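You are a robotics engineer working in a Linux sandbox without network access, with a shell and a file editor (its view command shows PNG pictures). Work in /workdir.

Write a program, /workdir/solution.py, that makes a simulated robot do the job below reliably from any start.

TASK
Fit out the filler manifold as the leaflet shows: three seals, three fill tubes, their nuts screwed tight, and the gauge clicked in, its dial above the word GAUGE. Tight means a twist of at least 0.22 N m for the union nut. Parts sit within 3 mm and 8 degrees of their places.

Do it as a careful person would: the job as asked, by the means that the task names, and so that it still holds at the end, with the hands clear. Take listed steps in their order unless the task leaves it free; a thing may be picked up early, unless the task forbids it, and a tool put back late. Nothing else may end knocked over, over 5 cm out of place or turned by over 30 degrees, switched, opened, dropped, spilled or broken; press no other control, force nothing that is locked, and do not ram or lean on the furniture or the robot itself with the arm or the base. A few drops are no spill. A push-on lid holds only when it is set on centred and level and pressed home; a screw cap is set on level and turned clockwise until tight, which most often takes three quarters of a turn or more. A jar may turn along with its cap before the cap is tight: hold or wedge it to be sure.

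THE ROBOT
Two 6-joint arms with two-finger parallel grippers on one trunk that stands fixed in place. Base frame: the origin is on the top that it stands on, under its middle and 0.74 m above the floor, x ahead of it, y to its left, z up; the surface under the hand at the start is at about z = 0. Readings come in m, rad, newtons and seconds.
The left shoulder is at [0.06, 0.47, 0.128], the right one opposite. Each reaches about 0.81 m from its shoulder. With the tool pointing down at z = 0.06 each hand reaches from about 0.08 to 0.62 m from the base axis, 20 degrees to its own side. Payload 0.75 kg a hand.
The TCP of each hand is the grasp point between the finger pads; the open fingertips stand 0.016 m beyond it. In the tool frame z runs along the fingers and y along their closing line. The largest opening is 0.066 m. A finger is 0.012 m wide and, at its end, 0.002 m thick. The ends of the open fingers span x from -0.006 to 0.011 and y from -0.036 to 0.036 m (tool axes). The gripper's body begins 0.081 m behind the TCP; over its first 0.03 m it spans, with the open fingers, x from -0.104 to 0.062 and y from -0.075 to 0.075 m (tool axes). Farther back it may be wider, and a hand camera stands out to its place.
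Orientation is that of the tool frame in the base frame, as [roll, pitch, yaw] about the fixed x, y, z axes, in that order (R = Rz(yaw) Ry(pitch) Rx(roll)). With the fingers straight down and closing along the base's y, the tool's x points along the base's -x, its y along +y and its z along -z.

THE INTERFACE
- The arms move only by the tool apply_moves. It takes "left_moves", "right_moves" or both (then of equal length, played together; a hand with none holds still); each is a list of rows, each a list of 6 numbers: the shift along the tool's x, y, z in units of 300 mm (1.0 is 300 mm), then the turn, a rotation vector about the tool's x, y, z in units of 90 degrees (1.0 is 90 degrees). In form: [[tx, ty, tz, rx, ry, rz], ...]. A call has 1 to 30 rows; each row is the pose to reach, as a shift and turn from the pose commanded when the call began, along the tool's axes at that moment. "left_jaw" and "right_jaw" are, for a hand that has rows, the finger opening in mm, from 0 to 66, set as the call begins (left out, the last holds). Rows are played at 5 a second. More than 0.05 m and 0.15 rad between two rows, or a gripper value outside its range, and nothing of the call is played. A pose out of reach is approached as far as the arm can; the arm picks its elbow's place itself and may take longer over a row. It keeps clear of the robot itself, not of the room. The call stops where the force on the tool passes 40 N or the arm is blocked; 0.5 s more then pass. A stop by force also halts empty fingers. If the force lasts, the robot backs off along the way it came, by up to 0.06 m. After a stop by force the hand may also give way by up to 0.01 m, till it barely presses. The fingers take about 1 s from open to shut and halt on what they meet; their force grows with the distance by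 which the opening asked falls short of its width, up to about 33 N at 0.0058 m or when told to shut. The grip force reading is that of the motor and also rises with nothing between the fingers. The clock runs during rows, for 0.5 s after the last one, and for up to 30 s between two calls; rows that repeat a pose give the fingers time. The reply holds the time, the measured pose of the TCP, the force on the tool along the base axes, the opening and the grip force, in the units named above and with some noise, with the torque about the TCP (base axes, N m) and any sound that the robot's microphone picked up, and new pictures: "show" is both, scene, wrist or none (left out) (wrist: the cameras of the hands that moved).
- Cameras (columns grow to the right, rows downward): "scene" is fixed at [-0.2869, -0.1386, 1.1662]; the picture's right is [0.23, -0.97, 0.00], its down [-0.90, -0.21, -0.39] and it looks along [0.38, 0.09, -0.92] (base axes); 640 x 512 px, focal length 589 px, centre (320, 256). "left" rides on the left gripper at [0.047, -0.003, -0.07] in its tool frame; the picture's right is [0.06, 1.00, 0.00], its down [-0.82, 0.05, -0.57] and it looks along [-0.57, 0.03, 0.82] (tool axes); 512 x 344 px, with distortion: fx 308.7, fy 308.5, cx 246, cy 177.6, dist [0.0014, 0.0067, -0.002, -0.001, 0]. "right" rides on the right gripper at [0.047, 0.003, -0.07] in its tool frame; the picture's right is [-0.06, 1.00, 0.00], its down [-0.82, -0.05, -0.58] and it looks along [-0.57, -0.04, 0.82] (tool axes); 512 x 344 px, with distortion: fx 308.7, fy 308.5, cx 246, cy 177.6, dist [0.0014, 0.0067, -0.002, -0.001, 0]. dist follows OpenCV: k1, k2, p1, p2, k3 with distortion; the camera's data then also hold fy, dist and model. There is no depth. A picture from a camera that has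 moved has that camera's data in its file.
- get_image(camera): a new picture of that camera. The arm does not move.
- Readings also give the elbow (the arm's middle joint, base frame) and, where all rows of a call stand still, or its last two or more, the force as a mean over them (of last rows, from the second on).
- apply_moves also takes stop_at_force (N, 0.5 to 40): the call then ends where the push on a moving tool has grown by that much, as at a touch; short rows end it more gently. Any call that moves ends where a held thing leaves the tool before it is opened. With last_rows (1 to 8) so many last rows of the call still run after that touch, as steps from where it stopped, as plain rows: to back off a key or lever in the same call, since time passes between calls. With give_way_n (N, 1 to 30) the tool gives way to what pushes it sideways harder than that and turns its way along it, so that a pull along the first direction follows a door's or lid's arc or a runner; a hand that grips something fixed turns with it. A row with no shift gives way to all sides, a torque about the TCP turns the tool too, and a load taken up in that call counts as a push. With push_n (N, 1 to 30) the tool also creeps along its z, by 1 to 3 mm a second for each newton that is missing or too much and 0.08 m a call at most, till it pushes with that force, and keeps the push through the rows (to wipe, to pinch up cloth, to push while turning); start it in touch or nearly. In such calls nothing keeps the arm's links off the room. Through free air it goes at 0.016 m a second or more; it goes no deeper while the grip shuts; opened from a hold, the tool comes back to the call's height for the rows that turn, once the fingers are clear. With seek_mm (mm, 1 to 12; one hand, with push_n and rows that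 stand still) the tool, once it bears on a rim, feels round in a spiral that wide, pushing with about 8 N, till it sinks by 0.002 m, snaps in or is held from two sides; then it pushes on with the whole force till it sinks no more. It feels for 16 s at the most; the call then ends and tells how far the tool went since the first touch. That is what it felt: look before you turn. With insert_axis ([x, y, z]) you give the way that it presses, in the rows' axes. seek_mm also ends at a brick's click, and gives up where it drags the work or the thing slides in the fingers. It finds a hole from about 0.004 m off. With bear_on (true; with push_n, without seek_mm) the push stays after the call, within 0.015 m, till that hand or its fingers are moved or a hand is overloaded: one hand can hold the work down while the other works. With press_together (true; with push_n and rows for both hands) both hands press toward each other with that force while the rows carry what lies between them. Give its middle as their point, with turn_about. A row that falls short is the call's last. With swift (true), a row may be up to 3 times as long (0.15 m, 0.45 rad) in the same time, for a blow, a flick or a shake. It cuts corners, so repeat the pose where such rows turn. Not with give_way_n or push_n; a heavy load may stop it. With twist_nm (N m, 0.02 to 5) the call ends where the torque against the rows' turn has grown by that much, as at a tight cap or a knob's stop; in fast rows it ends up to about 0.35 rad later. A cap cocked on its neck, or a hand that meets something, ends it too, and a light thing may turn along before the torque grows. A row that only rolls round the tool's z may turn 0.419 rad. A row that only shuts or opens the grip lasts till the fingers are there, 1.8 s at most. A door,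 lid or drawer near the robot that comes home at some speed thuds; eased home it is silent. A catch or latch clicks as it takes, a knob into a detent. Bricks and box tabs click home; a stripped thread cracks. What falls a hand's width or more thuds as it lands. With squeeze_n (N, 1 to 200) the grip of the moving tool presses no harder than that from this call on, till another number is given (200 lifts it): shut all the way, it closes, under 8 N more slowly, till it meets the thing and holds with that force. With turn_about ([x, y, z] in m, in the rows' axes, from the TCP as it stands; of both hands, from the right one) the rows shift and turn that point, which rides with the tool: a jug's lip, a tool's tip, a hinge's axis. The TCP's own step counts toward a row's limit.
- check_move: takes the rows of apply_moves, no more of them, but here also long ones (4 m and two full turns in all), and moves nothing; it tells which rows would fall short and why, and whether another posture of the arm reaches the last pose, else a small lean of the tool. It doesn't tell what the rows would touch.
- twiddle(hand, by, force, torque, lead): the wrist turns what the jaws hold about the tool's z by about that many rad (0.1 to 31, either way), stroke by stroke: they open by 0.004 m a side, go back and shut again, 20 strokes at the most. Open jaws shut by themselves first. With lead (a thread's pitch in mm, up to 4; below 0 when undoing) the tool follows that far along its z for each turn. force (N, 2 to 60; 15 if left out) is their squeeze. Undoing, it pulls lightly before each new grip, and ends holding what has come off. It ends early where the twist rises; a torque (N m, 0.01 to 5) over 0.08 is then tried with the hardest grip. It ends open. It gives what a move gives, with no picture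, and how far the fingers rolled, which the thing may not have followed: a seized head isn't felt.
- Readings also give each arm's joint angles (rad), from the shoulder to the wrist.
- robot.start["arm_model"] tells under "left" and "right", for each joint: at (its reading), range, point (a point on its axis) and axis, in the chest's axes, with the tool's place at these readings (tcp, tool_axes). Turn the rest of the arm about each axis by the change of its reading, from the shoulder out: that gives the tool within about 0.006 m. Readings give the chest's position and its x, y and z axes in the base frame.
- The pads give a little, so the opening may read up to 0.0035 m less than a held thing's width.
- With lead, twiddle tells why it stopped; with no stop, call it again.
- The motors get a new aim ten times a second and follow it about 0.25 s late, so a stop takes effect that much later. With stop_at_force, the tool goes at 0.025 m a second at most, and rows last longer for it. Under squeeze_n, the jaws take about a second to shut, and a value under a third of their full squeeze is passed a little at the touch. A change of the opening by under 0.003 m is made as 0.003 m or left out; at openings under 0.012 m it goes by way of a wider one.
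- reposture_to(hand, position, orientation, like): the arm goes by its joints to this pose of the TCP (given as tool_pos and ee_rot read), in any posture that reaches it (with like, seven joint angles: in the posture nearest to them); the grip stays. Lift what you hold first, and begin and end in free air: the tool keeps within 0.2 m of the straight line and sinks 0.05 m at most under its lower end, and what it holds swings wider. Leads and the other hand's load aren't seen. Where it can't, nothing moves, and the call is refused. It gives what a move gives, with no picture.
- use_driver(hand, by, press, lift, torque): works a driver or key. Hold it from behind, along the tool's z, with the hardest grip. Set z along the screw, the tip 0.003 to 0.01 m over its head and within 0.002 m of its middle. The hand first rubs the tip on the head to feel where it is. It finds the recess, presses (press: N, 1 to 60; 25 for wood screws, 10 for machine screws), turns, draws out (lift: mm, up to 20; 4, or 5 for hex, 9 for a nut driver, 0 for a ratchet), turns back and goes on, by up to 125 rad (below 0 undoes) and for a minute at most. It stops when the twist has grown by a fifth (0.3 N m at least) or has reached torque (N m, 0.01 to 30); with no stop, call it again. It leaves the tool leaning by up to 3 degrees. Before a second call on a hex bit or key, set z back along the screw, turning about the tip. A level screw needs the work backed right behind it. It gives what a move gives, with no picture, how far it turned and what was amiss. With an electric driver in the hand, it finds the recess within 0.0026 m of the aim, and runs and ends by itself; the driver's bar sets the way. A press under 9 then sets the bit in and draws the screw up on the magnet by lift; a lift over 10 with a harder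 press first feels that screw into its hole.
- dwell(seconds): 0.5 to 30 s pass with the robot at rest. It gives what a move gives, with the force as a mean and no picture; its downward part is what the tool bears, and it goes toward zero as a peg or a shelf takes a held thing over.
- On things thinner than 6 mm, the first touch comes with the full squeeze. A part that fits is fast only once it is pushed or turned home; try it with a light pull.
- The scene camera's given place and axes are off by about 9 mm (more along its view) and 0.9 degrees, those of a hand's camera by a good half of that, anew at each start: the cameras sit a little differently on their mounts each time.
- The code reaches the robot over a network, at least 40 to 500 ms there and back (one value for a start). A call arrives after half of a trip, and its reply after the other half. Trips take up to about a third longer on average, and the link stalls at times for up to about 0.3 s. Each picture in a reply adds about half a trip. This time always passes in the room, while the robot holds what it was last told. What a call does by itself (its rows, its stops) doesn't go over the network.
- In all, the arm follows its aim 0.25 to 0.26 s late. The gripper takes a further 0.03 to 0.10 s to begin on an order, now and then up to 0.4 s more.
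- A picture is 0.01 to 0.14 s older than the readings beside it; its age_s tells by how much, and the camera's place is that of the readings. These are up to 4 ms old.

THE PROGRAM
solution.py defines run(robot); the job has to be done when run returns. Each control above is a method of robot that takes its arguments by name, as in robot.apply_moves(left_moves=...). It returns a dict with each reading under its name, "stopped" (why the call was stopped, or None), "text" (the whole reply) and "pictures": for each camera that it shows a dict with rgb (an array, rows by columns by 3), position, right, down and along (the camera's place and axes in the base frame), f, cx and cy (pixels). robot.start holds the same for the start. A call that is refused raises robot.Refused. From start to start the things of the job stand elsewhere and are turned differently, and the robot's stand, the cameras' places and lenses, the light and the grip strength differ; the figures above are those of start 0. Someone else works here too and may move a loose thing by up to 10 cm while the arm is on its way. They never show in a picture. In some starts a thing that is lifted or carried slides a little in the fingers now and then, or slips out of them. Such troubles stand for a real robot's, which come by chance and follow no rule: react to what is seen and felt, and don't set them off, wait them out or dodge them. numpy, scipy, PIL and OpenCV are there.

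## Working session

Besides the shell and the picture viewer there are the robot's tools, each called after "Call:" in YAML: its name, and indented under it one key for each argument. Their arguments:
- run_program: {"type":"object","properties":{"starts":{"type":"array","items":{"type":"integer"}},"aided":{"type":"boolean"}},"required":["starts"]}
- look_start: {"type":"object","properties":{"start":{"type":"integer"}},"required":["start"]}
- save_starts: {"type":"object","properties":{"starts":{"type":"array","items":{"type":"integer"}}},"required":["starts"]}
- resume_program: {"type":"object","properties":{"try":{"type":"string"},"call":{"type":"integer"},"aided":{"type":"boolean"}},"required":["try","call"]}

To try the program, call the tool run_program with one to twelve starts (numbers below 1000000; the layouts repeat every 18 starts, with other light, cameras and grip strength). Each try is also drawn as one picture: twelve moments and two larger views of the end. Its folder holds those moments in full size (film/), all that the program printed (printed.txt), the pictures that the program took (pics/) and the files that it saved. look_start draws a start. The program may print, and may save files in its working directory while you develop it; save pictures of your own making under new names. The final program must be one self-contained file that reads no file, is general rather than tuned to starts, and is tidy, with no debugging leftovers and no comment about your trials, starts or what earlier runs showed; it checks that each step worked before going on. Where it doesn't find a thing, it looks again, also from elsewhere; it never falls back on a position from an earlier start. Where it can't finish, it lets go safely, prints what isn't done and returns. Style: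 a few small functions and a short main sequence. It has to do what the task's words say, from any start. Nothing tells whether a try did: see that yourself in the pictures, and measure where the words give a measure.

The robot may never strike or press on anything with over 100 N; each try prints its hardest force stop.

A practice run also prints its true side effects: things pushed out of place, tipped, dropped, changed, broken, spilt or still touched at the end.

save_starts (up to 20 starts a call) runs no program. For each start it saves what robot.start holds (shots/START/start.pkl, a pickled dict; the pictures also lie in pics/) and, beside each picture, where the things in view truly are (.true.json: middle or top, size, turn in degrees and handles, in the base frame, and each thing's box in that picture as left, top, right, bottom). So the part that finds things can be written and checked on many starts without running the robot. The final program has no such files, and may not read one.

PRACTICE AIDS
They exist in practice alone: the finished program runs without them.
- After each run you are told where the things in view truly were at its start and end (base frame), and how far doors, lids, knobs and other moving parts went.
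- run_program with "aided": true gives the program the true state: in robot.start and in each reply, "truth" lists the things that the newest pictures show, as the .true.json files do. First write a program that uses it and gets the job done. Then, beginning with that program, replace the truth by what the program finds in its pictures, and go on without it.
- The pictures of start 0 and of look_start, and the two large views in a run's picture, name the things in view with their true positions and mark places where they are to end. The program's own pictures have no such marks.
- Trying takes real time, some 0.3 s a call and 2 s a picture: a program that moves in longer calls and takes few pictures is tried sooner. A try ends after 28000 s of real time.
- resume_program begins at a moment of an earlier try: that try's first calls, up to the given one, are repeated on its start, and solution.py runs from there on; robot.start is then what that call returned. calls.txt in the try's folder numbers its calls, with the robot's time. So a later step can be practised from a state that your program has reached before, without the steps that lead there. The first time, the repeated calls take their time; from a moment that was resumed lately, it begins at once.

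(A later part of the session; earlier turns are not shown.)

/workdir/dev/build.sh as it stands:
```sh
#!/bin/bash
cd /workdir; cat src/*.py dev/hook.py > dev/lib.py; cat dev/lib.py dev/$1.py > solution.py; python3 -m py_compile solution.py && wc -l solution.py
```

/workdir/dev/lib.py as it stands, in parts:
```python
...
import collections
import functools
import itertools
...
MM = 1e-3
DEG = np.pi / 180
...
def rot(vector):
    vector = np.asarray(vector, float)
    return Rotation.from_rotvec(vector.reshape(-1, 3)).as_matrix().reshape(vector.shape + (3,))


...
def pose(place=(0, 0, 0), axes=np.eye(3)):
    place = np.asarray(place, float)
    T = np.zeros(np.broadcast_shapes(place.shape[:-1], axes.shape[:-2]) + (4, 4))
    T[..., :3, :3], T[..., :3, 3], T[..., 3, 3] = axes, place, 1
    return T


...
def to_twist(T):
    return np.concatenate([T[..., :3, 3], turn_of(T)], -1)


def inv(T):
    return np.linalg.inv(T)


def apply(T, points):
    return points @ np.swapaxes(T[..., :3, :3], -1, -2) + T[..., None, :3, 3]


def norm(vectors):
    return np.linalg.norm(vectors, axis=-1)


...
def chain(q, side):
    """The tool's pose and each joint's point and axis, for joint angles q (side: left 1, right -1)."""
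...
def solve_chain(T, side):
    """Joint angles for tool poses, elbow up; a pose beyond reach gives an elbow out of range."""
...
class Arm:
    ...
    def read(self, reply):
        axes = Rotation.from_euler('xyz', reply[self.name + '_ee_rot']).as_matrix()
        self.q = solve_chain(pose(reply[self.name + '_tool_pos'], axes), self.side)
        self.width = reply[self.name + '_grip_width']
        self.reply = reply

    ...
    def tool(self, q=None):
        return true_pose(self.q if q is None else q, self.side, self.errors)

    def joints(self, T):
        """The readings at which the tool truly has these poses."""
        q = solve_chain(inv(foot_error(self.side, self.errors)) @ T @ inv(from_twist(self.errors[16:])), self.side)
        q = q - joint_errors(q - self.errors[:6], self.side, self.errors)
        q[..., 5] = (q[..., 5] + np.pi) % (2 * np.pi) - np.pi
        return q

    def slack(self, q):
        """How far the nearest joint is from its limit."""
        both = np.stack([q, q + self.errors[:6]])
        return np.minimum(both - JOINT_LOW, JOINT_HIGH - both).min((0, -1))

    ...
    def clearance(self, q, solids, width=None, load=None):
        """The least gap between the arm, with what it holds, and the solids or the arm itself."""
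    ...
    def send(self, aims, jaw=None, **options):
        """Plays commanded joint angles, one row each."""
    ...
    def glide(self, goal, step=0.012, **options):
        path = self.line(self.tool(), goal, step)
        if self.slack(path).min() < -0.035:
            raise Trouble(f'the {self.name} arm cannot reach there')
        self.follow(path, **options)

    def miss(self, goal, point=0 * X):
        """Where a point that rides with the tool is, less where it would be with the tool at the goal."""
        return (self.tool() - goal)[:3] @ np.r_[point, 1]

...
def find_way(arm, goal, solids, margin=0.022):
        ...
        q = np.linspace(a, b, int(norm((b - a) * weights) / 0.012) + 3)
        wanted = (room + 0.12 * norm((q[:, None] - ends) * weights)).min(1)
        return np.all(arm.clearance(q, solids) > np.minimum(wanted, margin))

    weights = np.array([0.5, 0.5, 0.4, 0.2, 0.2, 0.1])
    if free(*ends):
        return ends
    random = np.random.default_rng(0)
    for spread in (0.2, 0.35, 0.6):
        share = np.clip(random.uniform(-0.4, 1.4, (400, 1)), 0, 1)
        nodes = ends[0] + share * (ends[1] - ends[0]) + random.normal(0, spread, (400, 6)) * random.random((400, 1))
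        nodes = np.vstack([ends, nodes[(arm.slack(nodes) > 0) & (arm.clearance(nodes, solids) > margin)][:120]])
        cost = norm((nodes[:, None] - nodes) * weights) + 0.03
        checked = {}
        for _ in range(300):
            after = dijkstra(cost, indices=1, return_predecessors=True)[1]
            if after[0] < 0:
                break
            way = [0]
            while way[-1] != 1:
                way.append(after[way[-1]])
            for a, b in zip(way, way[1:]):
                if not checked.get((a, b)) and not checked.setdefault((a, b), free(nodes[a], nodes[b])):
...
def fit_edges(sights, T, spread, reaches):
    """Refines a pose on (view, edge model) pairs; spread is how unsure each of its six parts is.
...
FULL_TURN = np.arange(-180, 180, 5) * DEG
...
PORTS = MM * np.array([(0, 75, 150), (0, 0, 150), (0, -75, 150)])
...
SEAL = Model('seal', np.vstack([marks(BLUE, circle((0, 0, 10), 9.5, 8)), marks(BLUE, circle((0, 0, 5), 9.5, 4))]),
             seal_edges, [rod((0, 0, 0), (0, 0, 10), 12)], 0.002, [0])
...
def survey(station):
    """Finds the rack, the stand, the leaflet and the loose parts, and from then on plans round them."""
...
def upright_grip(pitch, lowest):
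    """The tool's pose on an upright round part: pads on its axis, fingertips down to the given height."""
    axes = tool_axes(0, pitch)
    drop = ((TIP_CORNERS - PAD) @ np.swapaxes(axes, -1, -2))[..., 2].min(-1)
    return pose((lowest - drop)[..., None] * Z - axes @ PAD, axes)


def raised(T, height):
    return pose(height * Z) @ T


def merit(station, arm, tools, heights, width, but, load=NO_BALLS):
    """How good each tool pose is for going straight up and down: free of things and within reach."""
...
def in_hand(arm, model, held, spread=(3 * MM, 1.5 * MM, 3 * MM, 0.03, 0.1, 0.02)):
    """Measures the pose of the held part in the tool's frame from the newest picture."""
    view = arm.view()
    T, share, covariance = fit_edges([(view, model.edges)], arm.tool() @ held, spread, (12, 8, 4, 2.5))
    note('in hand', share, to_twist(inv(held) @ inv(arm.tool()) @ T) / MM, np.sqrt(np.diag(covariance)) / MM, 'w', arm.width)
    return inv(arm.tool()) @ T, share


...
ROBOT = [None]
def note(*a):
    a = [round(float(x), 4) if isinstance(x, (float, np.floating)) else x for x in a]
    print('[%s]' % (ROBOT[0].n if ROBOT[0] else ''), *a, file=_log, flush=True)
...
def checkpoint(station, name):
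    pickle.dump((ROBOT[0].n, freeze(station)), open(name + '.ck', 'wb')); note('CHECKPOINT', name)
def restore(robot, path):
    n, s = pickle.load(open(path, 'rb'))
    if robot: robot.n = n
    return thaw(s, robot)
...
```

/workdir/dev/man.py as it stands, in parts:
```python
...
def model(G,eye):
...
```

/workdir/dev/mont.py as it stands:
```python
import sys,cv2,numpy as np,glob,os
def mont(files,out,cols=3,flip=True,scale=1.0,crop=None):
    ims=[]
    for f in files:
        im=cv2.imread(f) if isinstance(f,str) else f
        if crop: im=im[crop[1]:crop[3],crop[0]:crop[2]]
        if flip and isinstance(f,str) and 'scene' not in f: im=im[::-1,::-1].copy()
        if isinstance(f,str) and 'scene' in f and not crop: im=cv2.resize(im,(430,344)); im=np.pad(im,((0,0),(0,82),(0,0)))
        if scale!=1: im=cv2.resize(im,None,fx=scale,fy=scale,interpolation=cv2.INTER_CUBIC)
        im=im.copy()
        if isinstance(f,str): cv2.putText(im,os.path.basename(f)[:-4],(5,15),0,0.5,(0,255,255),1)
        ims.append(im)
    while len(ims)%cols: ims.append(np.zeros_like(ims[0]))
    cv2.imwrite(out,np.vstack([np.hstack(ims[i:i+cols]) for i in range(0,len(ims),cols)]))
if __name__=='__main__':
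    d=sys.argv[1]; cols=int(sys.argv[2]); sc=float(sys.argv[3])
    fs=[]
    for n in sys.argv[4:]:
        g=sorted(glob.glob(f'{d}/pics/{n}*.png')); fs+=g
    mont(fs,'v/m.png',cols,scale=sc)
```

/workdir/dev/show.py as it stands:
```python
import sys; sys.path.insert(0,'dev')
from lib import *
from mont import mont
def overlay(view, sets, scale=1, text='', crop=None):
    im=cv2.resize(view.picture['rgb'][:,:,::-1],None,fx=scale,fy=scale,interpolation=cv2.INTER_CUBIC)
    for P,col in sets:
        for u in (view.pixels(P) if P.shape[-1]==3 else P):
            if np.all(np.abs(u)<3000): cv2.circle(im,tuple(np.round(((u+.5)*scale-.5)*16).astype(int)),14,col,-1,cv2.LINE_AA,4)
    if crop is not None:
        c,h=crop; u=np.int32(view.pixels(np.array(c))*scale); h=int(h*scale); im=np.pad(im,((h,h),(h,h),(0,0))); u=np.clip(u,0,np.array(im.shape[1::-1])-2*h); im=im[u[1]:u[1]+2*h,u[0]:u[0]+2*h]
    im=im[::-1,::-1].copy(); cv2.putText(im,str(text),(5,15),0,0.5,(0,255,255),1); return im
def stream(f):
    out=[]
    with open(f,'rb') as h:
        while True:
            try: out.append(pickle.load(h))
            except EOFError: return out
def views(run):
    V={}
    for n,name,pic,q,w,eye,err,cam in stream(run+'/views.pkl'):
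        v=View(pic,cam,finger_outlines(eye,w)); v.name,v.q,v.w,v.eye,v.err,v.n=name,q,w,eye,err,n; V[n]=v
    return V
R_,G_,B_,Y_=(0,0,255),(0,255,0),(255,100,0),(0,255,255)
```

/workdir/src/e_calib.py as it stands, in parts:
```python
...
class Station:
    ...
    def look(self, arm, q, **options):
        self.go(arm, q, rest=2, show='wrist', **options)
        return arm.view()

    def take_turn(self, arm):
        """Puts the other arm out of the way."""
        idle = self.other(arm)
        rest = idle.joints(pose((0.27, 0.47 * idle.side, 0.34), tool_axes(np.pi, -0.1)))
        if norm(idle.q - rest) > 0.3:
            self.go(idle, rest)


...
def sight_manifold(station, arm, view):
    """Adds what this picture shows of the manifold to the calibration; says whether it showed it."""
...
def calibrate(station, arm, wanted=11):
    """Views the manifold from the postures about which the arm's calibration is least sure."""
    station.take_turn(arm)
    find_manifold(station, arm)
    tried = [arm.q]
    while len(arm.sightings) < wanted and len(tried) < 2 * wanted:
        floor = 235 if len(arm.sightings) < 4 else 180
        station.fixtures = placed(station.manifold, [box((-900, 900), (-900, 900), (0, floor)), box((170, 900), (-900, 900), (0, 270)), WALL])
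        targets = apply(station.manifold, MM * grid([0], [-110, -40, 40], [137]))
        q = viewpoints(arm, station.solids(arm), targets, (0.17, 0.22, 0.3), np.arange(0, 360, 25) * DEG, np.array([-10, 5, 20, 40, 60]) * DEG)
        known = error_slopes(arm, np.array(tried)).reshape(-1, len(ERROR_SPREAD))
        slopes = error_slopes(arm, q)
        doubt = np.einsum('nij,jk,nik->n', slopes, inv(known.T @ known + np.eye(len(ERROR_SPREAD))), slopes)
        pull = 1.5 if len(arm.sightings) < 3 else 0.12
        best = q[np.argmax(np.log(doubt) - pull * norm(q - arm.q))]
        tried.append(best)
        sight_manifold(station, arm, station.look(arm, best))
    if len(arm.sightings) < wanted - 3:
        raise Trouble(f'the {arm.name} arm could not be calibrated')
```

Call:
run_program:
  starts: [0,9]
  aided: true

```text
start 0: the program ran to its end; ended at 201 s after 54 calls; force stops 0; side effects: none; picture: runs/011_start0/film.png
truly, at the start (base frame, m): tube seal middle [0.374, -0.033, 0.005], turned 160.0 degrees; fill tube middle [0.135, 0.26, 0.089], turned -90.0 degrees; tube seal middle [0.085, -0.097, 0.005], turned 148.0 degrees; fill tube middle [0.2, 0.26, 0.089], turned -90.0 degrees; tube seal middle [0.102, -0.197, 0.005], turned 59.0 degrees; fill tube middle [0.265, 0.26, 0.089], turned -90.0 degrees; union nut middle [0.091, -0.31, 0.012], turned -39.0 degrees; union nut middle [0.201, -0.285, 0.012], turned -139.0 degrees; union nut middle [0.015, -0.246, 0.012], turned 47.0 degrees; pressure gauge middle [0.275, -0.48, 0.012], turned 135.0 degrees; leaflet middle [0.462, -0.394, 0.133], turned -89.0 degrees
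truly, at the end (base frame, m): tube seal middle [0.374, -0.033, 0.005], turned 160.0 degrees; fill tube middle [0.135, 0.26, 0.089], turned -90.0 degrees; tube seal middle [0.085, -0.097, 0.005], turned 148.0 degrees; fill tube middle [0.2, 0.26, 0.089], turned -90.0 degrees; tube seal middle [0.102, -0.197, 0.005], turned 59.0 degrees; fill tube middle [0.265, 0.26, 0.089], turned -90.0 degrees; union nut middle [0.091, -0.31, 0.012], turned -39.0 degrees; union nut middle [0.201, -0.285, 0.012], turned -139.0 degrees; union nut middle [0.015, -0.246, 0.012], turned 47.0 degrees; pressure gauge middle [0.275, -0.48, 0.012], turned 135.0 degrees; leaflet middle [0.462, -0.394, 0.133], turned -89.0 degrees

start 9: the program ran to its end; ended at 131 s after 35 calls; force stops 0; side effects: none; picture: runs/011_start9/film.png
truly, at the start (base frame, m): tube seal middle [0.156, 0.101, 0.005], turned -96.0 degrees; fill tube middle [-0.015, 0.31, 0.089], turned -90.0 degrees; tube seal middle [0.174, 0.224, 0.005], turned -129.0 degrees; fill tube middle [0.05, 0.31, 0.089], turned -90.0 degrees; tube seal middle [0.165, 0.039, 0.005], turned -141.0 degrees; fill tube middle [0.115, 0.31, 0.089], turned -90.0 degrees; union nut middle [0.027, -0.25, 0.012], turned 36.0 degrees; union nut middle [0.175, -0.092, 0.012], turned 123.0 degrees; union nut middle [0.123, -0.239, 0.012], turned -104.0 degrees; pressure gauge middle [-0.124, -0.131, 0.012], turned 72.0 degrees; leaflet middle [0.346, -0.319, 0.133], turned -87.0 degrees
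truly, at the end (base frame, m): tube seal middle [0.156, 0.101, 0.005], turned -96.0 degrees; fill tube middle [-0.015, 0.31, 0.089], turned -90.0 degrees; tube seal middle [0.174, 0.224, 0.005], turned -129.0 degrees; fill tube middle [0.05, 0.31, 0.089], turned -90.0 degrees; tube seal middle [0.165, 0.039, 0.005], turned -141.0 degrees; fill tube middle [0.115, 0.31, 0.089], turned -90.0 degrees; union nut middle [0.027, -0.25, 0.012], turned 36.0 degrees; union nut middle [0.175, -0.092, 0.012], turned 123.0 degrees; union nut middle [0.123, -0.239, 0.012], turned -104.0 degrees; pressure gauge middle [-0.124, -0.131, 0.012], turned 72.0 degrees; leaflet middle [0.346, -0.319, 0.133], turned -87.0 degrees
, solids)
  File "solution.py", line 359, in find_way
    raise Trouble(f'the {arm.name} arm has no free way')
<run_path>.Trouble: the left arm has no free way
```

```bash
cd /workdir; sed -n '/CHECKPOINT cal/,$p' runs/011_start0/notes.txt | cut -c1-170; echo; tail -28 runs/011_start9/notes.txt | grep -E "^\[|line" | cut -c1-150
```

```text
[44] CHECKPOINT cal
[47] fixture leaflet 4 1.0 0.7061 [ 375.735 -394.872    2.47    -0.003   -0.      24.563] [0.305 0.3  ]
[47] fixture tube rack 3 0.2356 0.7075 [  -84.423   220.144    -2.458    -0.001     0.    -1564.666] [1.587 0.477]
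[47] fixture tube rack 3 0.2229 0.6615 [  -84.489   285.982    -1.583    -0.001     0.    -1564.824] [1.312 0.495]
[47] fixture tube rack 3 0.2254 0.6538 [  -83.998   272.905    -1.657    -0.001     0.    -1565.653] [1.352 0.421]
[47] fixture tube rack 2 0.7952 0.6692 [206.263 262.802  -3.124  -0.001  -0.003 -10.904] [0.263 0.557]
[47] survey ['leaflet', 'tube rack'] ['nut', 'nut', 'seal', 'gauge', 'nut', 'nut', 'seal', 'seal']
[50] survey ['leaflet', 'tube rack'] ['nut', 'nut', 'seal', 'gauge', 'nut', 'nut', 'seal', 'seal']
[51] survey ['leaflet', 'tube rack'] ['nut', 'nut', 'seal', 'gauge', 'nut', 'nut', 'seal', 'seal']
[54] fixture gauge stand 4 0.9647 0.809 [  279.004  -389.174    -0.244    -0.       -0.001 -1565.361] [0.224 0.13 ]
[54] survey ['leaflet', 'tube rack', 'gauge stand'] ['nut', 'nut', 'seal', 'gauge', 'nut', 'nut', 'seal', 'seal']
[54] nut [ 100.325 -310.492    0.006    0.703   -2.334    0.031]
[54] nut [ 209.806 -285.308   -0.304    0.578   -3.256    0.382]
[54] seal [380.707 -32.258   0.395  -0.449  -2.692 -25.616]
[54] gauge [  295.192  -470.141     0.706   -11.964    26.587 -2324.791]
[54] nut [396.372 542.156  -0.229   1.446  -7.628  -1.259]
[54] nut [  22.969 -246.805   -0.07     1.14     0.131    0.037]
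[54] seal [ 93.009 -97.545  -0.474  -1.128   0.342   9.924]
[54] seal [ 110.379 -197.677   -0.362    0.003    1.534    5.594]
[54] tube [141.266 263.511   2.376  -0.001  -0.003 -10.904]
[54] tube [206.263 262.802   2.376  -0.001  -0.003 -10.904]
[54] tube [271.259 262.093   2.376  -0.001  -0.003 -10.904]
[54] CHECKPOINT survey
[54] real 223.4451 cpu 13.1299

[32] solve [ 0.061  0.04  -0.002] rms 0.5339 1.6411
[34] sight left 1 0.9178 [61.928 40.664  0.325  2.355 -2.289 -3.085]
[34] solve [ 0.061  0.04  -0.003] rms 0.5216 1.6414
[35] sight left 1 0.7165 [61.383 40.219  0.638 -0.06  -1.149 -2.225]
[35] solve [ 0.061  0.04  -0.003] rms 0.5086 1.6412
[35] Traceback (most recent call last):
  File "solution.py", line 1063, in run
  File "solution.py", line 1071, in run
  File "solution.py", line 875, in calibrate
  File "solution.py", line 745, in look
  File "solution.py", line 742, in go
  File "solution.py", line 312, in travel
  File "solution.py", line 359, in find_way
[35] real 145.0794 cpu 9.2395
```

```bash
cd /workdir; python3 - <<'E'
s=open('/workdir/src/b_arm.py').read()
a=s.index("    for spread in (0.2, 0.35, 0.6):"); b=s.index("        cost = norm((nodes[:, None]")
s=s[:a]+'''    anchors = np.vstack([ends, ends * [1, 0, 0, 0, 0, 1] + [0, -0.7, 1.9, 0, 1.3, 0]])
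    for spread in (0.2, 0.35, 0.6):
        nodes = random.dirichlet([0.4, 0.4, 0.2, 0.2], 500) @ anchors + random.normal(0, spread, (500, 6)) * random.random((500, 1))
        nodes = np.vstack([ends, nodes[(arm.slack(nodes) > 0) & (arm.clearance(nodes, solids) > margin)][:120]])
'''+s[b:]
s=s.replace("for _ in range(300):","for _ in range(500):")
open('/workdir/src/b_arm.py','w').write(s)
s=open('/workdir/src/e_calib.py').read()
s=s.replace("""        sight_manifold(station, arm, station.look(arm, best))
""","""        with contextlib.suppress(Trouble):
            sight_manifold(station, arm, station.look(arm, best))
""")
open('/workdir/src/e_calib.py','w').write(s)
s=open('/workdir/src/a_space.py').read()
s=s.replace("import functools","import contextlib\nimport functools")
open('/workdir/src/a_space.py','w').write(s)
E
cat >> src/g_handle.py <<'E'
# How each round part is held: fingertip height, width, squeeze, how far it is lifted and lowered, tool pitches.
Hold = collections.namedtuple('Hold', 'lowest width squeeze rise drop pitches balls')
HOLDS = {
    'seal': Hold(3 * MM, 0.024, 6, 0.035, 0.025, [0, 12, -12, 24, -24, 34], [(0, 0, 5, 12)]),
    'nut': Hold(5 * MM, 0.04, 20, 0.045, 0.055, [0, 12, -12, 24, -24, 34], [(0, 0, 15, 20)]),
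    'tube': Hold(0.142, 0.012, 200, 0.065, 0.15, [0, 15, 25, 35, 45, 55, 65], [(0, 0, z, 7) for z in range(5, 140, 15)]),
}
SPINS = pose(axes=rot(FULL_TURN[::2, None] * Z))
GAP = 0.016


def load_balls(hold, held):
    balls = MM * np.array(hold.balls)
    return np.c_[apply(held, balls[:, :3]), balls[:, 3]]


def plan_carry(station, part, goal, arms):
    """The best arm and tool poses for taking an upright part and for setting it at the goal, or None."""
    hold, best = HOLDS[part.model.name], (-np.inf, None)
    for arm, pitch in itertools.product(arms, hold.pitches):
        grips = SPINS @ upright_grip(pitch * DEG, hold.lowest)
        takes, puts = pose(part.pose[:3, 3]) @ grips, pose(goal) @ grips
        first = merit(station, arm, takes, (0, 0.02, hold.rise), hold.width + GAP, part)
        if first.max() - abs(pitch) / 60 > best[0]:
            second = merit(station, arm, puts, (0, hold.drop / 2, hold.drop), hold.width + GAP, part)
            total = first[:, None] + second - abs(pitch) / 60 - 0.04 * norm(arm.joints(takes)[:, None] - arm.joints(puts))
            i, j = np.unravel_index(np.argmax(total), total.shape)
            if total[i, j] > best[0]:
                best = total[i, j], (arm, takes[i], puts[j])
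    note('plan', part.model.name, best[0], best[1] and (best[1][0].name, best[1][0].joints(best[1][1]), best[1][0].joints(best[1][2]), np.arccos(-best[1][1][2, 2]) / DEG))
    return best[1]


E
cat > dev/exp.py <<'E'
def log(arm, tag, goal=None):
    r = arm.reply; h = arm.name
    note(tag, 'pos', (inv(ST[0].manifold) @ arm.tool())[:3, 3] / MM, 'miss', '' if goal is None else arm.miss(goal) / MM, 'lag', (arm.aim - arm.q) / MM, 'F', r.get(h + '_mean force', r[h + '_ft_force']), 'w', arm.width, r[h + '_grip_force'])
def truth(name):
    M0 = ST[0].manifold
    return [(np.round((np.array(t['centre']) - ORIGIN) / MM).astype(int).tolist(), t['tilt'], t['yaw']) for t in ROBOT[0].truth if t['name'] == name]
ST = [None]; ORIGIN = np.array([0.21, -0.01, 0])
def xpick(st, part, goal, arms=None):
    hold = HOLDS[part.model.name]
    arm, take, put = plan_carry(st, part, goal, arms or st.arms)
    st.take_turn(arm)
    grip = inv(pose(part.pose[:3, 3])) @ take
    view = st.look(arm, arm.joints(raised(take, 0.035)), jaw=hold.width + GAP)
    T, share, cov = fit_edges([(view, part.model.edges)], pose(part.pose[:3, 3]), [4 * MM, 4 * MM, 1.5 * MM, 0.005, 0.005, 1e-3], (14, 8, 4, 2.5))
    note('refit', share, (T[:3, 3] - part.pose[:3, 3]) / MM, np.sqrt(np.diag(cov)) / MM)
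    part.pose = pose(T[:3, 3]); take = part.pose @ grip
    for h in (0.02, 0.012, 0.005, 0, 0):
        arm.glide(raised(take, h)); log(arm, 'down', raised(take, h))
    arm.hold(8, jaw=0, squeeze_n=hold.squeeze); log(arm, 'shut', take)
    held = inv(arm.tool()) @ part.pose
    arm.glide(raised(take, hold.rise), rest=2, show='wrist'); log(arm, 'lift', raised(take, hold.rise))
    return arm, held, put @ inv(grip)
E
cat > dev/x2.py <<'E'
@harness
def run(robot):
    ST[0] = st = restore(robot, '../011_start0/survey.ck')
    st.parts = [p for p in st.parts if p.pose[1, 3] < 0.5]
    seals = sorted([p for p in st.parts if p.model is SEAL], key=lambda p: p.pose[1, 3])
    for part, port, sq in zip(seals, apply(st.manifold, PORTS)[::-1], (6, 15, 3)):
        HOLDS['seal'] = HOLDS['seal']._replace(squeeze=sq); hold = HOLDS['seal']
        arm, held, goal = xpick(st, part, port)
        held, share = in_hand(arm, SEAL, held)
        st.parts.remove(part)
        put = goal @ inv(held)
        st.look(arm, arm.joints(raised(put, 0.025)))
        held, share = in_hand(arm, SEAL, held); put = goal @ inv(held)
        for h in (0.012, 0.006, 0.003, 0.003):
            arm.glide(raised(put, h)); log(arm, 'above', raised(put, h))
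        arm.hold(1, show='wrist'); arm.view()
        aim0, T0 = arm.aim.copy(), chain(arm.aim, arm.side)[0]
        for d in (3, 6, 9, 12, 16, 20, 26):
            arm.send(np.tile(solve_chain(raised(T0, -d * MM), arm.side), (3, 1))); log(arm, 'press %d' % d, put)
        arm.hold(1, show='wrist'); in_hand(arm, SEAL, held)
        arm.send(np.tile(solve_chain(raised(T0, -6 * MM), arm.side), (3, 1))); log(arm, 'ease', put)
        arm.hold(5, jaw=0.034); log(arm, 'open', put)
        arm.glide(raised(put, 0.03), rest=2, show='wrist'); view = arm.view()
        T, share, cov = fit_edges([(view, SEAL.edges)], goal, [3 * MM] * 3 + [0.05, 0.05, 1e-3], (12, 8, 4, 2.5))
        note('seal', share, to_twist(inv(pose(port)) @ T) / MM, truth('tube seal'))
        checkpoint(st, 'seal%d' % sq)
E
sed -i 's#cat dev/lib.py dev/$1.py#cat dev/lib.py dev/exp.py dev/$1.py#' dev/build.sh; dev/build.sh x2
```

```text
1149 solution.py
```

Call:
resume_program:
  try: "011_start0"
  call: 54
  aided: true

```text
start 0: the program ran to its end; ended at 354 s after 83 calls; force stops 0; side effects: none; picture: runs/012_start0/film.png
truly, at the start (base frame, m): tube seal middle [0.374, -0.033, 0.005], turned 160.0 degrees; fill tube middle [0.135, 0.26, 0.089], turned -90.0 degrees; tube seal middle [0.085, -0.097, 0.005], turned 148.0 degrees; fill tube middle [0.2, 0.26, 0.089], turned -90.0 degrees; tube seal middle [0.102, -0.197, 0.005], turned 59.0 degrees; fill tube middle [0.265, 0.26, 0.089], turned -90.0 degrees; union nut middle [0.091, -0.31, 0.012], turned -39.0 degrees; union nut middle [0.201, -0.285, 0.012], turned -139.0 degrees; union nut middle [0.015, -0.246, 0.012], turned 47.0 degrees; pressure gauge middle [0.275, -0.48, 0.012], turned 135.0 degrees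; leaflet middle [0.462, -0.394, 0.133], turned -89.0 degrees
truly, at the end (base frame, m): tube seal middle [0.21, 0.064, 0.155], turned -177.0 degrees; fill tube middle [0.135, 0.26, 0.089], turned -90.0 degrees; tube seal middle [0.21, -0.007, 0.155], turned 159.0 degrees; fill tube middle [0.2, 0.26, 0.089], turned -90.0 degrees; tube seal middle [0.21, -0.085, 0.153], turned 55.0 degrees; fill tube middle [0.265, 0.26, 0.089], turned -90.0 degrees; union nut middle [0.091, -0.31, 0.012], turned -39.0 degrees; union nut middle [0.201, -0.285, 0.012], turned -139.0 degrees; union nut middle [0.015, -0.246, 0.012], turned 47.0 degrees; pressure gauge middle [0.275, -0.48, 0.012], turned 135.0 degrees
```

```bash
cd /workdir; cut -c1-190 runs/012_start0/notes.txt | sed 's/  */ /g'; cat > dev/sv.py <<'E'
import sys; sys.path.insert(0,'dev')
from show import *
V=views(sys.argv[1]); ns=[int(a) for a in sys.argv[4:]] or list(V)
print(list(V)); mont([overlay(V[n],[],1,n) for n in ns],'v/m.png',int(sys.argv[2]),scale=float(sys.argv[3]))
E
python3 dev/sv.py runs/012_start0 6 0.6
```

```text
[54] plan seal -0.5934 ('right', array([ 1.378, 0.001, 2.339, 0.021, 0.856, -2.621]), array([ 1.172, 0.195, 1.517, 0.019, 1.489, -2.65 ]), np.float64(0.0))
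[57] refit 0.9512 [ 1.117 -0.646 0.841] [0.147 0.14 0.533 4.829 4.845 1. ]
[58] down pos [-109.288 -189.366 40.202] miss [-0.608 0.688 0.823] lag [17.888 -2.276 -4.475 -6.951 -5.338 12.993] F [0.4, 2.4, 4.3] w 0.04 0.1
[59] down pos [-109.075 -190.324 31.073] miss [-0.39 -0.27 -0.306] lag [ 7.899 -3.33 -4.374 3.268 -6.373 6.976] F [-0.3, 1.5, 5.9] w 0.04 0.0
[60] down pos [-108.419 -190.464 23.588] miss [ 0.267 -0.406 -0.791] lag [ 8.338 -2.775 -8.486 4.728 0.278 1.223] F [-0.6, 1.3, 4.9] w 0.04 0.1
[61] down pos [-109.392 -190.606 18.533] miss [-0.706 -0.553 -0.846] lag [ 9.532 -7.573 -6.156 -1.587 -4.876 8.646] F [-0.5, 0.3, 5.8] w 0.04 0.1
[62] down pos [-108.453 -189.265 20.815] miss [0.227 0.793 1.436] lag [ 10.906 -25.071 -5.133 0.403 -5.137 4.105] F [2.7, 9.4, -2.9] w 0.04 0.0
[63] shut pos [-108.455 -189.359 20.954] miss [0.225 0.699 1.575] lag [ 11.085 -22.416 -7.869 0.179 -1.469 5.38 ] F [1.8, 8.65, -1.32] w 0.0233 4.6
[64] lift pos [-108.881 -190.301 56.611] miss [-0.195 -0.245 2.232] lag [ 9.697 -19.048 -18.7 -3.213 -3.272 6.864] F [-0.38, 0.51, -7.73] w 0.0233 4.2
[64] in hand 0.9355 [ -0.578 -0.324 0.035 -20.238 13.496 -0.196] [ 0.256 0.239 0.566 13.561 15.597 19.473] w 0.0233
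[65] in hand 0.9677 [-0.111 -0.2 -0.554 -9.207 2.767 0.559] [ 0.239 0.217 0.531 13.604 15.577 19.523] w 0.0233
[66] above pos [ -0.962 -76.36 181.434] miss [ 0.665 0.056 -1.495] lag [ 4.883 -36.528 -1.456 4.276 -8.462 4.465] F [4.9, 13.6, 2.8] w 0.0233 3.7
[67] above pos [ -1.674 -76.555 177.556] miss [-0.045 -0.142 0.627] lag [ 12.532 -36.604 0.873 2.965 -11.922 12.738] F [5.6, 13.1, 2.8] w 0.0233 4.1
[68] above pos [ -1.614 -76.527 171.819] miss [ 0.014 -0.113 -2.11 ] lag [ 10.535 -12.963 -8.521 1.782 -0.686 3.784] F [1.8, 5.0, 4.6] w 0.0233 4.8
[69] above pos [ -2.771 -77.768 172.682] miss [-1.137 -1.361 -1.247] lag [ 7.512 -11.684 -30.185 4.994 8.092 0.391] F [-2.8, -6.2, -4.6] w 0.0232 3.8
[71] press 3 pos [ -2.37 -77.366 173.297] miss [-0.738 -0.957 2.368] lag [ 7.81 -11.519 -18.309 5.497 -3.072 0.498] F [-2.46, -4.65, -0.75] w 0.0232 4.2
[72] press 6 pos [ -1.785 -75.45 173.225] miss [-0.163 0.963 2.296] lag [ 7.499 -10.171 -10.624 5.257 -1.725 1.081] F [0.58, 2.91, 4.4] w 0.0232 4.0
[73] press 9 pos [ -0.863 -75.561 171.553] miss [0.76 0.856 0.624] lag [10.053 -8.772 -8.155 4.451 -2.878 0.669] F [0.81, 1.09, 5.56] w 0.023 5.7
[74] press 12 pos [ -1.266 -75.464 169.153] miss [ 0.357 0.951 -1.776] lag [ 9.913 -7.797 -7.479 2.681 -3.573 0.726] F [1.73, 2.96, 8.3] w 0.023 5.9
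[75] press 16 pos [ -0.856 -75.17 167.769] miss [ 0.765 1.247 -3.16 ] lag [ 11.169 -6.823 -0.046 1.412 -10.159 2.064] F [1.61, 3.31, 13.44] w 0.023 6.4
[76] press 20 pos [ -0.862 -75.262 167.862] miss [ 0.76 1.155 -3.067] lag [ 10.917 0.55 3.411 2.133 -13.402 1.624] F [0.79, 2.93, 17.49] w 0.023 6.6
[77] press 26 pos [ -0.98 -75.443 167.933] miss [ 0.643 0.973 -2.996] lag [ 9.964 13.714 5.405 4.025 -14.725 -1.688] F [-0.28, -0.2, 25.66] w 0.023 6.5
[78] in hand 0.7097 [ 0.042 -0.248 3.123 -17.366 2.781 -0.701] [ 0.273 0.223 0.539 14.206 16.381 19.67 ] w 0.023
[79] ease pos [ -1.149 -76.376 169.397] miss [ 0.479 0.04 -1.531] lag [ 11.059 -10.545 -22.933 2.543 10.13 4.093] F [-3.07, -7.2, -4.29] w 0.023 6.2
[80] open pos [ -1.248 -76.877 169.566] miss [ 0.382 -0.462 -1.362] lag [ 10.909 -10.585 -22.227 3.362 6.756 3.825] F [-3.55, -8.53, -3.3] w 0.0338 0.2
[81] seal 0.7073 [ -0.699 -0.57 -2.201 -44.216 41.494 -174.477] [([164, -23, 5], 0, 160.0), ([-125, -87, 5], 0, 148.0), ([0, -75, 153], 0, 55.0)]
[81] CHECKPOINT seal6
[81] plan seal -0.57 ('left', array([ 1.521, 0.884, 0.862, -0.009, 1.414, 2.701]), array([ 1.26 , 0.524, 1.008, -0.01 , 1.629, 2.616]), np.float64(0.0))
[85] refit 1.0 [ 0.09 -0.921 1.692] [0.086 0.136 0.438 4.825 4.758 1. ]
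[86] down pos [-121.341 -86.729 41.869] miss [ 2.261 -1.712 1.751] lag [ 8.35 0.497 -42.67 -10.528 11.794 9.47 ] F [-0.7, 11.9, 1.1] w 0.0398 0.0
[87] down pos [-123.797 -84.097 30.612] miss [-0.21 0.907 -1.505] lag [ 9.002 -2.906 -25.278 -6.209 7.16 2.017] F [0.0, -4.0, 3.9] w 0.0398 0.1
[88] down pos [-123.558 -84.253 21.787] miss [ 0.031 0.752 -3.33 ] lag [ 6.883 -7.989 -26.802 -6.845 7.981 -1.665] F [0.5, -5.0, 2.9] w 0.0398 0.0
[89] down pos [-124.33 -85.072 21.039] miss [-0.738 -0.07 0.922] lag [ 3.806 -6.147 -27.227 -4.791 7.635 5.693] F [1.1, -7.8, 3.6] w 0.0398 0.0
[90] down pos [-122.312 -83.741 16.306] miss [ 1.274 1.271 -3.811] lag [ 5.186 2.029 -34.745 -9.003 12.705 6.741] F [-0.5, -2.5, 4.1] w 0.0398 0.1
[91] shut pos [-121.509 -83.835 16.099] miss [ 2.077 1.181 -4.019] lag [ 5.975 -0.367 -30.868 -7.232 9.84 6.284] F [-0.04, -2.04, 5.8] w 0.0227 12.6
[92] lift pos [-126.127 -82.843 48.057] miss [-2.545 2.15 -7.06 ] lag [ 7.495 -33.495 -40.818 -4.914 9.29 5.422] F [0.23, -1.65, -6.81] w 0.0227 13.0
[92] in hand 1.0 [ 1.497 -0.361 -0.551 41.335 -23.084 -0.259] [ 0.138 0.227 0.385 11.387 12.461 19.291] w 0.0227
[93] in hand 1.0 [ 0.045 0.063 -0.132 2.238 0.575 -3.441] [ 0.128 0.204 0.38 11.08 12.221 19.321] w 0.0227
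[94] above pos [ -1.949 3.243 176.513] miss [-2.961 -1.992 -0.807] lag [ 11.177 -31.065 -18.041 -3.896 4.861 3.506] F [6.9, -21.2, 4.8] w 0.0227 12.5
[95] above pos [ 3.904 6.372 172.509] miss [2.876 1.167 1.189] lag [ 9.981 -30.728 -14.649 -9.874 0.737 8.263] F [6.2, -18.5, 5.0] w 0.0227 13.0
[96] above pos [ -1.736 4.06 169.786] miss [-2.752 -1.173 1.466] lag [ 10.069 -30.513 -10.065 -0.468 -2.436 9.583] F [5.3, -15.6, 4.1] w 0.0227 12.9
[97] above pos [ -0.81 4.366 167.306] miss [-1.827 -0.864 -1.013] lag [ -0.624 -28.79 -16.335 -1.307 5.312 1.267] F [5.6, -20.2, 5.2] w 0.0227 12.3
[99] press 3 pos [ 0.509 5.165 167.346] miss [-0.512 -0.058 2.027] lag [ 3.651 -23.592 -14.957 -4.479 3.804 7.536] F [3.18, -13.68, 3.68] w 0.0227 12.6
[100] press 6 pos [ 1.022 5.561 167.287] miss [-0.001 0.342 1.967] lag [ 5.986 -17.688 -15.085 -7.263 4.509 9.913] F [5.51, -18.16, 8.26] w 0.0227 12.8
[101] press 9 pos [ 0.923 5.658 167.212] miss [-0.101 0.438 1.893] lag [ 5.435 -12.164 -14.543 -6.215 4.893 9.277] F [4.85, -16.7, 9.82] w 0.0227 12.8
[102] press 12 pos [ 0.923 5.757 167.223] miss [-0.102 0.537 1.903] lag [ 5.217 -9.714 -8.586 -5.51 -0.768 8.924] F [3.68, -13.18, 11.7] w 0.0227 12.6
[103] press 16 pos [ 0.826 5.853 167.259] miss [-0.199 0.632 1.94 ] lag [ 5.146 -2.675 -6.897 -5.655 -1.433 8.735] F [3.25, -10.88, 14.59] w 0.0227 12.7
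[104] press 20 pos [ 0.829 5.95 167.385] miss [-0.197 0.729 2.066] lag [ 5.203 2.594 -1.94 -5.636 -5.828 8.631] F [2.42, -8.52, 17.44] w 0.0228 13.0
[105] press 26 pos [ 0.838 6.146 167.338] miss [-0.188 0.925 2.018] lag [ 5.673 12.919 0.657 -6.487 -7.611 8.907] F [1.55, -5.45, 21.3] w 0.0228 13.1
[106] in hand 0.9655 [-0.094 -0.107 0.19 -8.062 5.128 -3.755] [ 0.133 0.201 0.379 11.076 12.415 19.38 ] w 0.0228
[107] ease pos [ 0.61 9.051 167.896] miss [-0.431 3.829 2.577] lag [ 7.415 -5.257 -33.264 -7.084 8.038 9.446] F [-4.92, 14.03, -4.74] w 0.0227 12.8
[108] open pos [ 0.509 9.351 167.888] miss [-0.534 4.128 2.568] lag [ 7.703 -6.206 -31.688 -7.783 4.663 9.734] F [2.11, -6.61, 2.83] w 0.0337 0.0
[109] seal 0.95 [ 0.479 4.008 1.368 168.443 -74.802 174.037] [([164, -23, 5], 0, 160.0), ([0, 3, 155], 13, 159.0), ([0, -75, 153], 0, 55.0)]
[109] CHECKPOINT seal15
[109] plan seal -0.7565 ('right', array([ 0.933, 0.634, 1.344, -0.006, 1.01 , 0.09 ]), array([ 1.279, 0.592, 0.909, -0.002, 1.489, 0.078]), np.float64(12.000000000000016))
[113] refit 0.9268 [0.084 0.214 1.622] [0.185 0.234 0.475 4.762 4.743 1. ]
[114] down pos [163.802 -22.828 41.443] miss [ 0.127 -0.302 -0.936] lag [ 13.414 -12.2 -11.25 0.032 3.766 8.337] F [1.4, 1.1, 5.2] w 0.0398 0.0
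[115] down pos [162.607 -23.048 34.088] miss [-1.067 -0.528 -0.29 ] lag [ 12.485 -14.808 -6.06 6.574 -8.245 -1.351] F [-1.2, -0.6, 4.2] w 0.0398 0.0
[116] down pos [164.771 -21.365 28.627] miss [1.088 1.166 1.249] lag [ 7.906 -15.691 -0.53 2.847 -8.256 8.293] F [1.8, 2.2, 5.9] w 0.0398 0.0
[117] down pos [163.089 -22.514 22.552] miss [-0.588 0.008 0.174] lag [ 12.86 -14.329 -2.265 3.204 -7.813 6.687] F [1.1, 2.0, 5.1] w 0.0398 0.0
[118] down pos [165.351 -22.087 22.639] miss [1.672 0.447 0.261] lag [ 9.51 -13.347 -20.271 4.841 2. 3.712] F [-8.3, -10.9, 1.5] w 0.0398 0.1
[119] shut pos [165.755 -21.589 22.753] miss [2.073 0.947 0.375] lag [ 9.776 -14.714 -17.541 4.127 1.635 8.318] F [-7.56, -9.84, 0.84] w 0.0234 3.9
[120] lift pos [161.605 -23.877 52.447] miss [-2.065 -1.362 -4.931] lag [ 15.866 -40.334 -26.829 -5.169 9.637 9.52 ] F [0.86, 0.91, -7.36] w 0.0234 4.0
[120] in hand 1.0 [ 1.227 -0.019 -0.477 22.596 -34.649 2.18 ] [ 0.3 0.318 0.507 11.625 11.667 19.524] w 0.0234
[121] in hand 1.0 [ 0.066 0.117 -0.099 7.107 -6.946 1.807] [ 0.276 0.291 0.503 11.001 11.982 19.506] w 0.0234
[122] above pos [ 3.596 76.94 182.253] miss [ 2.372 -0.408 -0.948] lag [ 5.845 -7.533 -24.162 4.663 7.989 4.058] F [0.2, 3.2, 4.8] w 0.0234 3.3
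[123] above pos [ -0.257 77.174 177.774] miss [-1.482 -0.193 0.573] lag [ 11.108 -33.826 -20.637 2.696 1.987 6.231] F [6.5, 22.9, 5.4] w 0.0234 3.6
[124] above pos [ 1.975 77.281 173.83 ] miss [ 0.75 -0.076 -0.37 ] lag [ 4.8 -34.946 -19.833 0.96 1.771 3.226] F [7.1, 25.3, 7.2] w 0.0234 3.5
[125] above pos [ 1.879 77.179 173.943] miss [ 0.654 -0.178 -0.258] lag [ 5.837 -33.966 -22.515 8.445 4.189 4.635] F [3.8, 10.6, -0.3] w 0.0234 3.5
[127] press 3 pos [ 0.878 78.176 172.445] miss [-0.352 0.815 1.244] lag [ 6.121 -38.049 -10.459 1.393 -2.27 5.623] F [5.62, 19.75, 5.23] w 0.0234 3.9
[128] press 6 pos [ 0.58 77.882 170.602] miss [-0.648 0.518 -0.599] lag [ 5.674 -33.053 -15.874 1.633 2.121 6.302] F [6.98, 22.89, 7.42] w 0.0233 4.3
[129] press 9 pos [ 0.589 77.776 170.463] miss [-0.64 0.413 -0.738] lag [ 6.346 -29.325 -13.471 -0.065 1.108 6.999] F [6.48, 22.04, 8.38] w 0.0233 3.9
[130] press 12 pos [ 0.689 77.976 169.541] miss [-0.541 0.613 -1.66 ] lag [ 6.342 -25.881 -13.295 0.125 3.415 9.094] F [6.18, 20.85, 9.45] w 0.0234 3.6
[131] press 16 pos [ 0.686 77.875 169.508] miss [-0.542 0.512 -1.693] lag [ 6.155 -22.712 -6.203 0.792 -1.8 6.803] F [5.25, 18.59, 10.44] w 0.0233 3.4
[132] press 20 pos [ 0.684 77.671 169.611] miss [-0.544 0.308 -1.59 ] lag [ 6.038 -15.733 -5.706 1.413 -1.297 6.736] F [4.48, 15.37, 12.76] w 0.0233 3.9
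[133] press 26 pos [ 0.584 77.459 169.773] miss [-0.642 0.096 -1.428] lag [ 6.36 -4.152 -7.041 0.34 1.554 7.331] F [3.73, 12.44, 15.74] w 0.0233 3.7
[134] in hand 0.7097 [ -1.785 -1.874 3.666 -27.295 34.108 -0.745] [ 0.298 0.315 0.551 11.516 11.606 19.828] w 0.0233
[135] ease pos [ 0.19 75.745 179.06 ] miss [-1.028 -1.62 7.859] lag [ 6.595 -11.12 -27.685 0.312 6.027 9.445] F [-5.77, -19.34, -6.53] w 0.0233 3.9
[136] open pos [ 0.284 75.941 180.397] miss [-0.935 -1.424 9.196] lag [ 6.476 -9.855 -25.793 0.819 5.917 7.366] F [0.81, 2.36, 1.77] w 0.0343 0.0
[137] seal 0.8293 [ -0.936 -2.102 0.891 -119.92 36.874 348.604] [([0, 74, 155], 10, -177.0), ([0, 3, 155], 13, 159.0), ([0, -75, 153], 0, 55.0)]
[137] CHECKPOINT seal3
[137] real 186.6737 cpu 2.7875
[57, 64, 65, 70, 78, 81, 85, 92, 93, 98, 106, 109, 113, 120, 121, 126, 134, 137]
```

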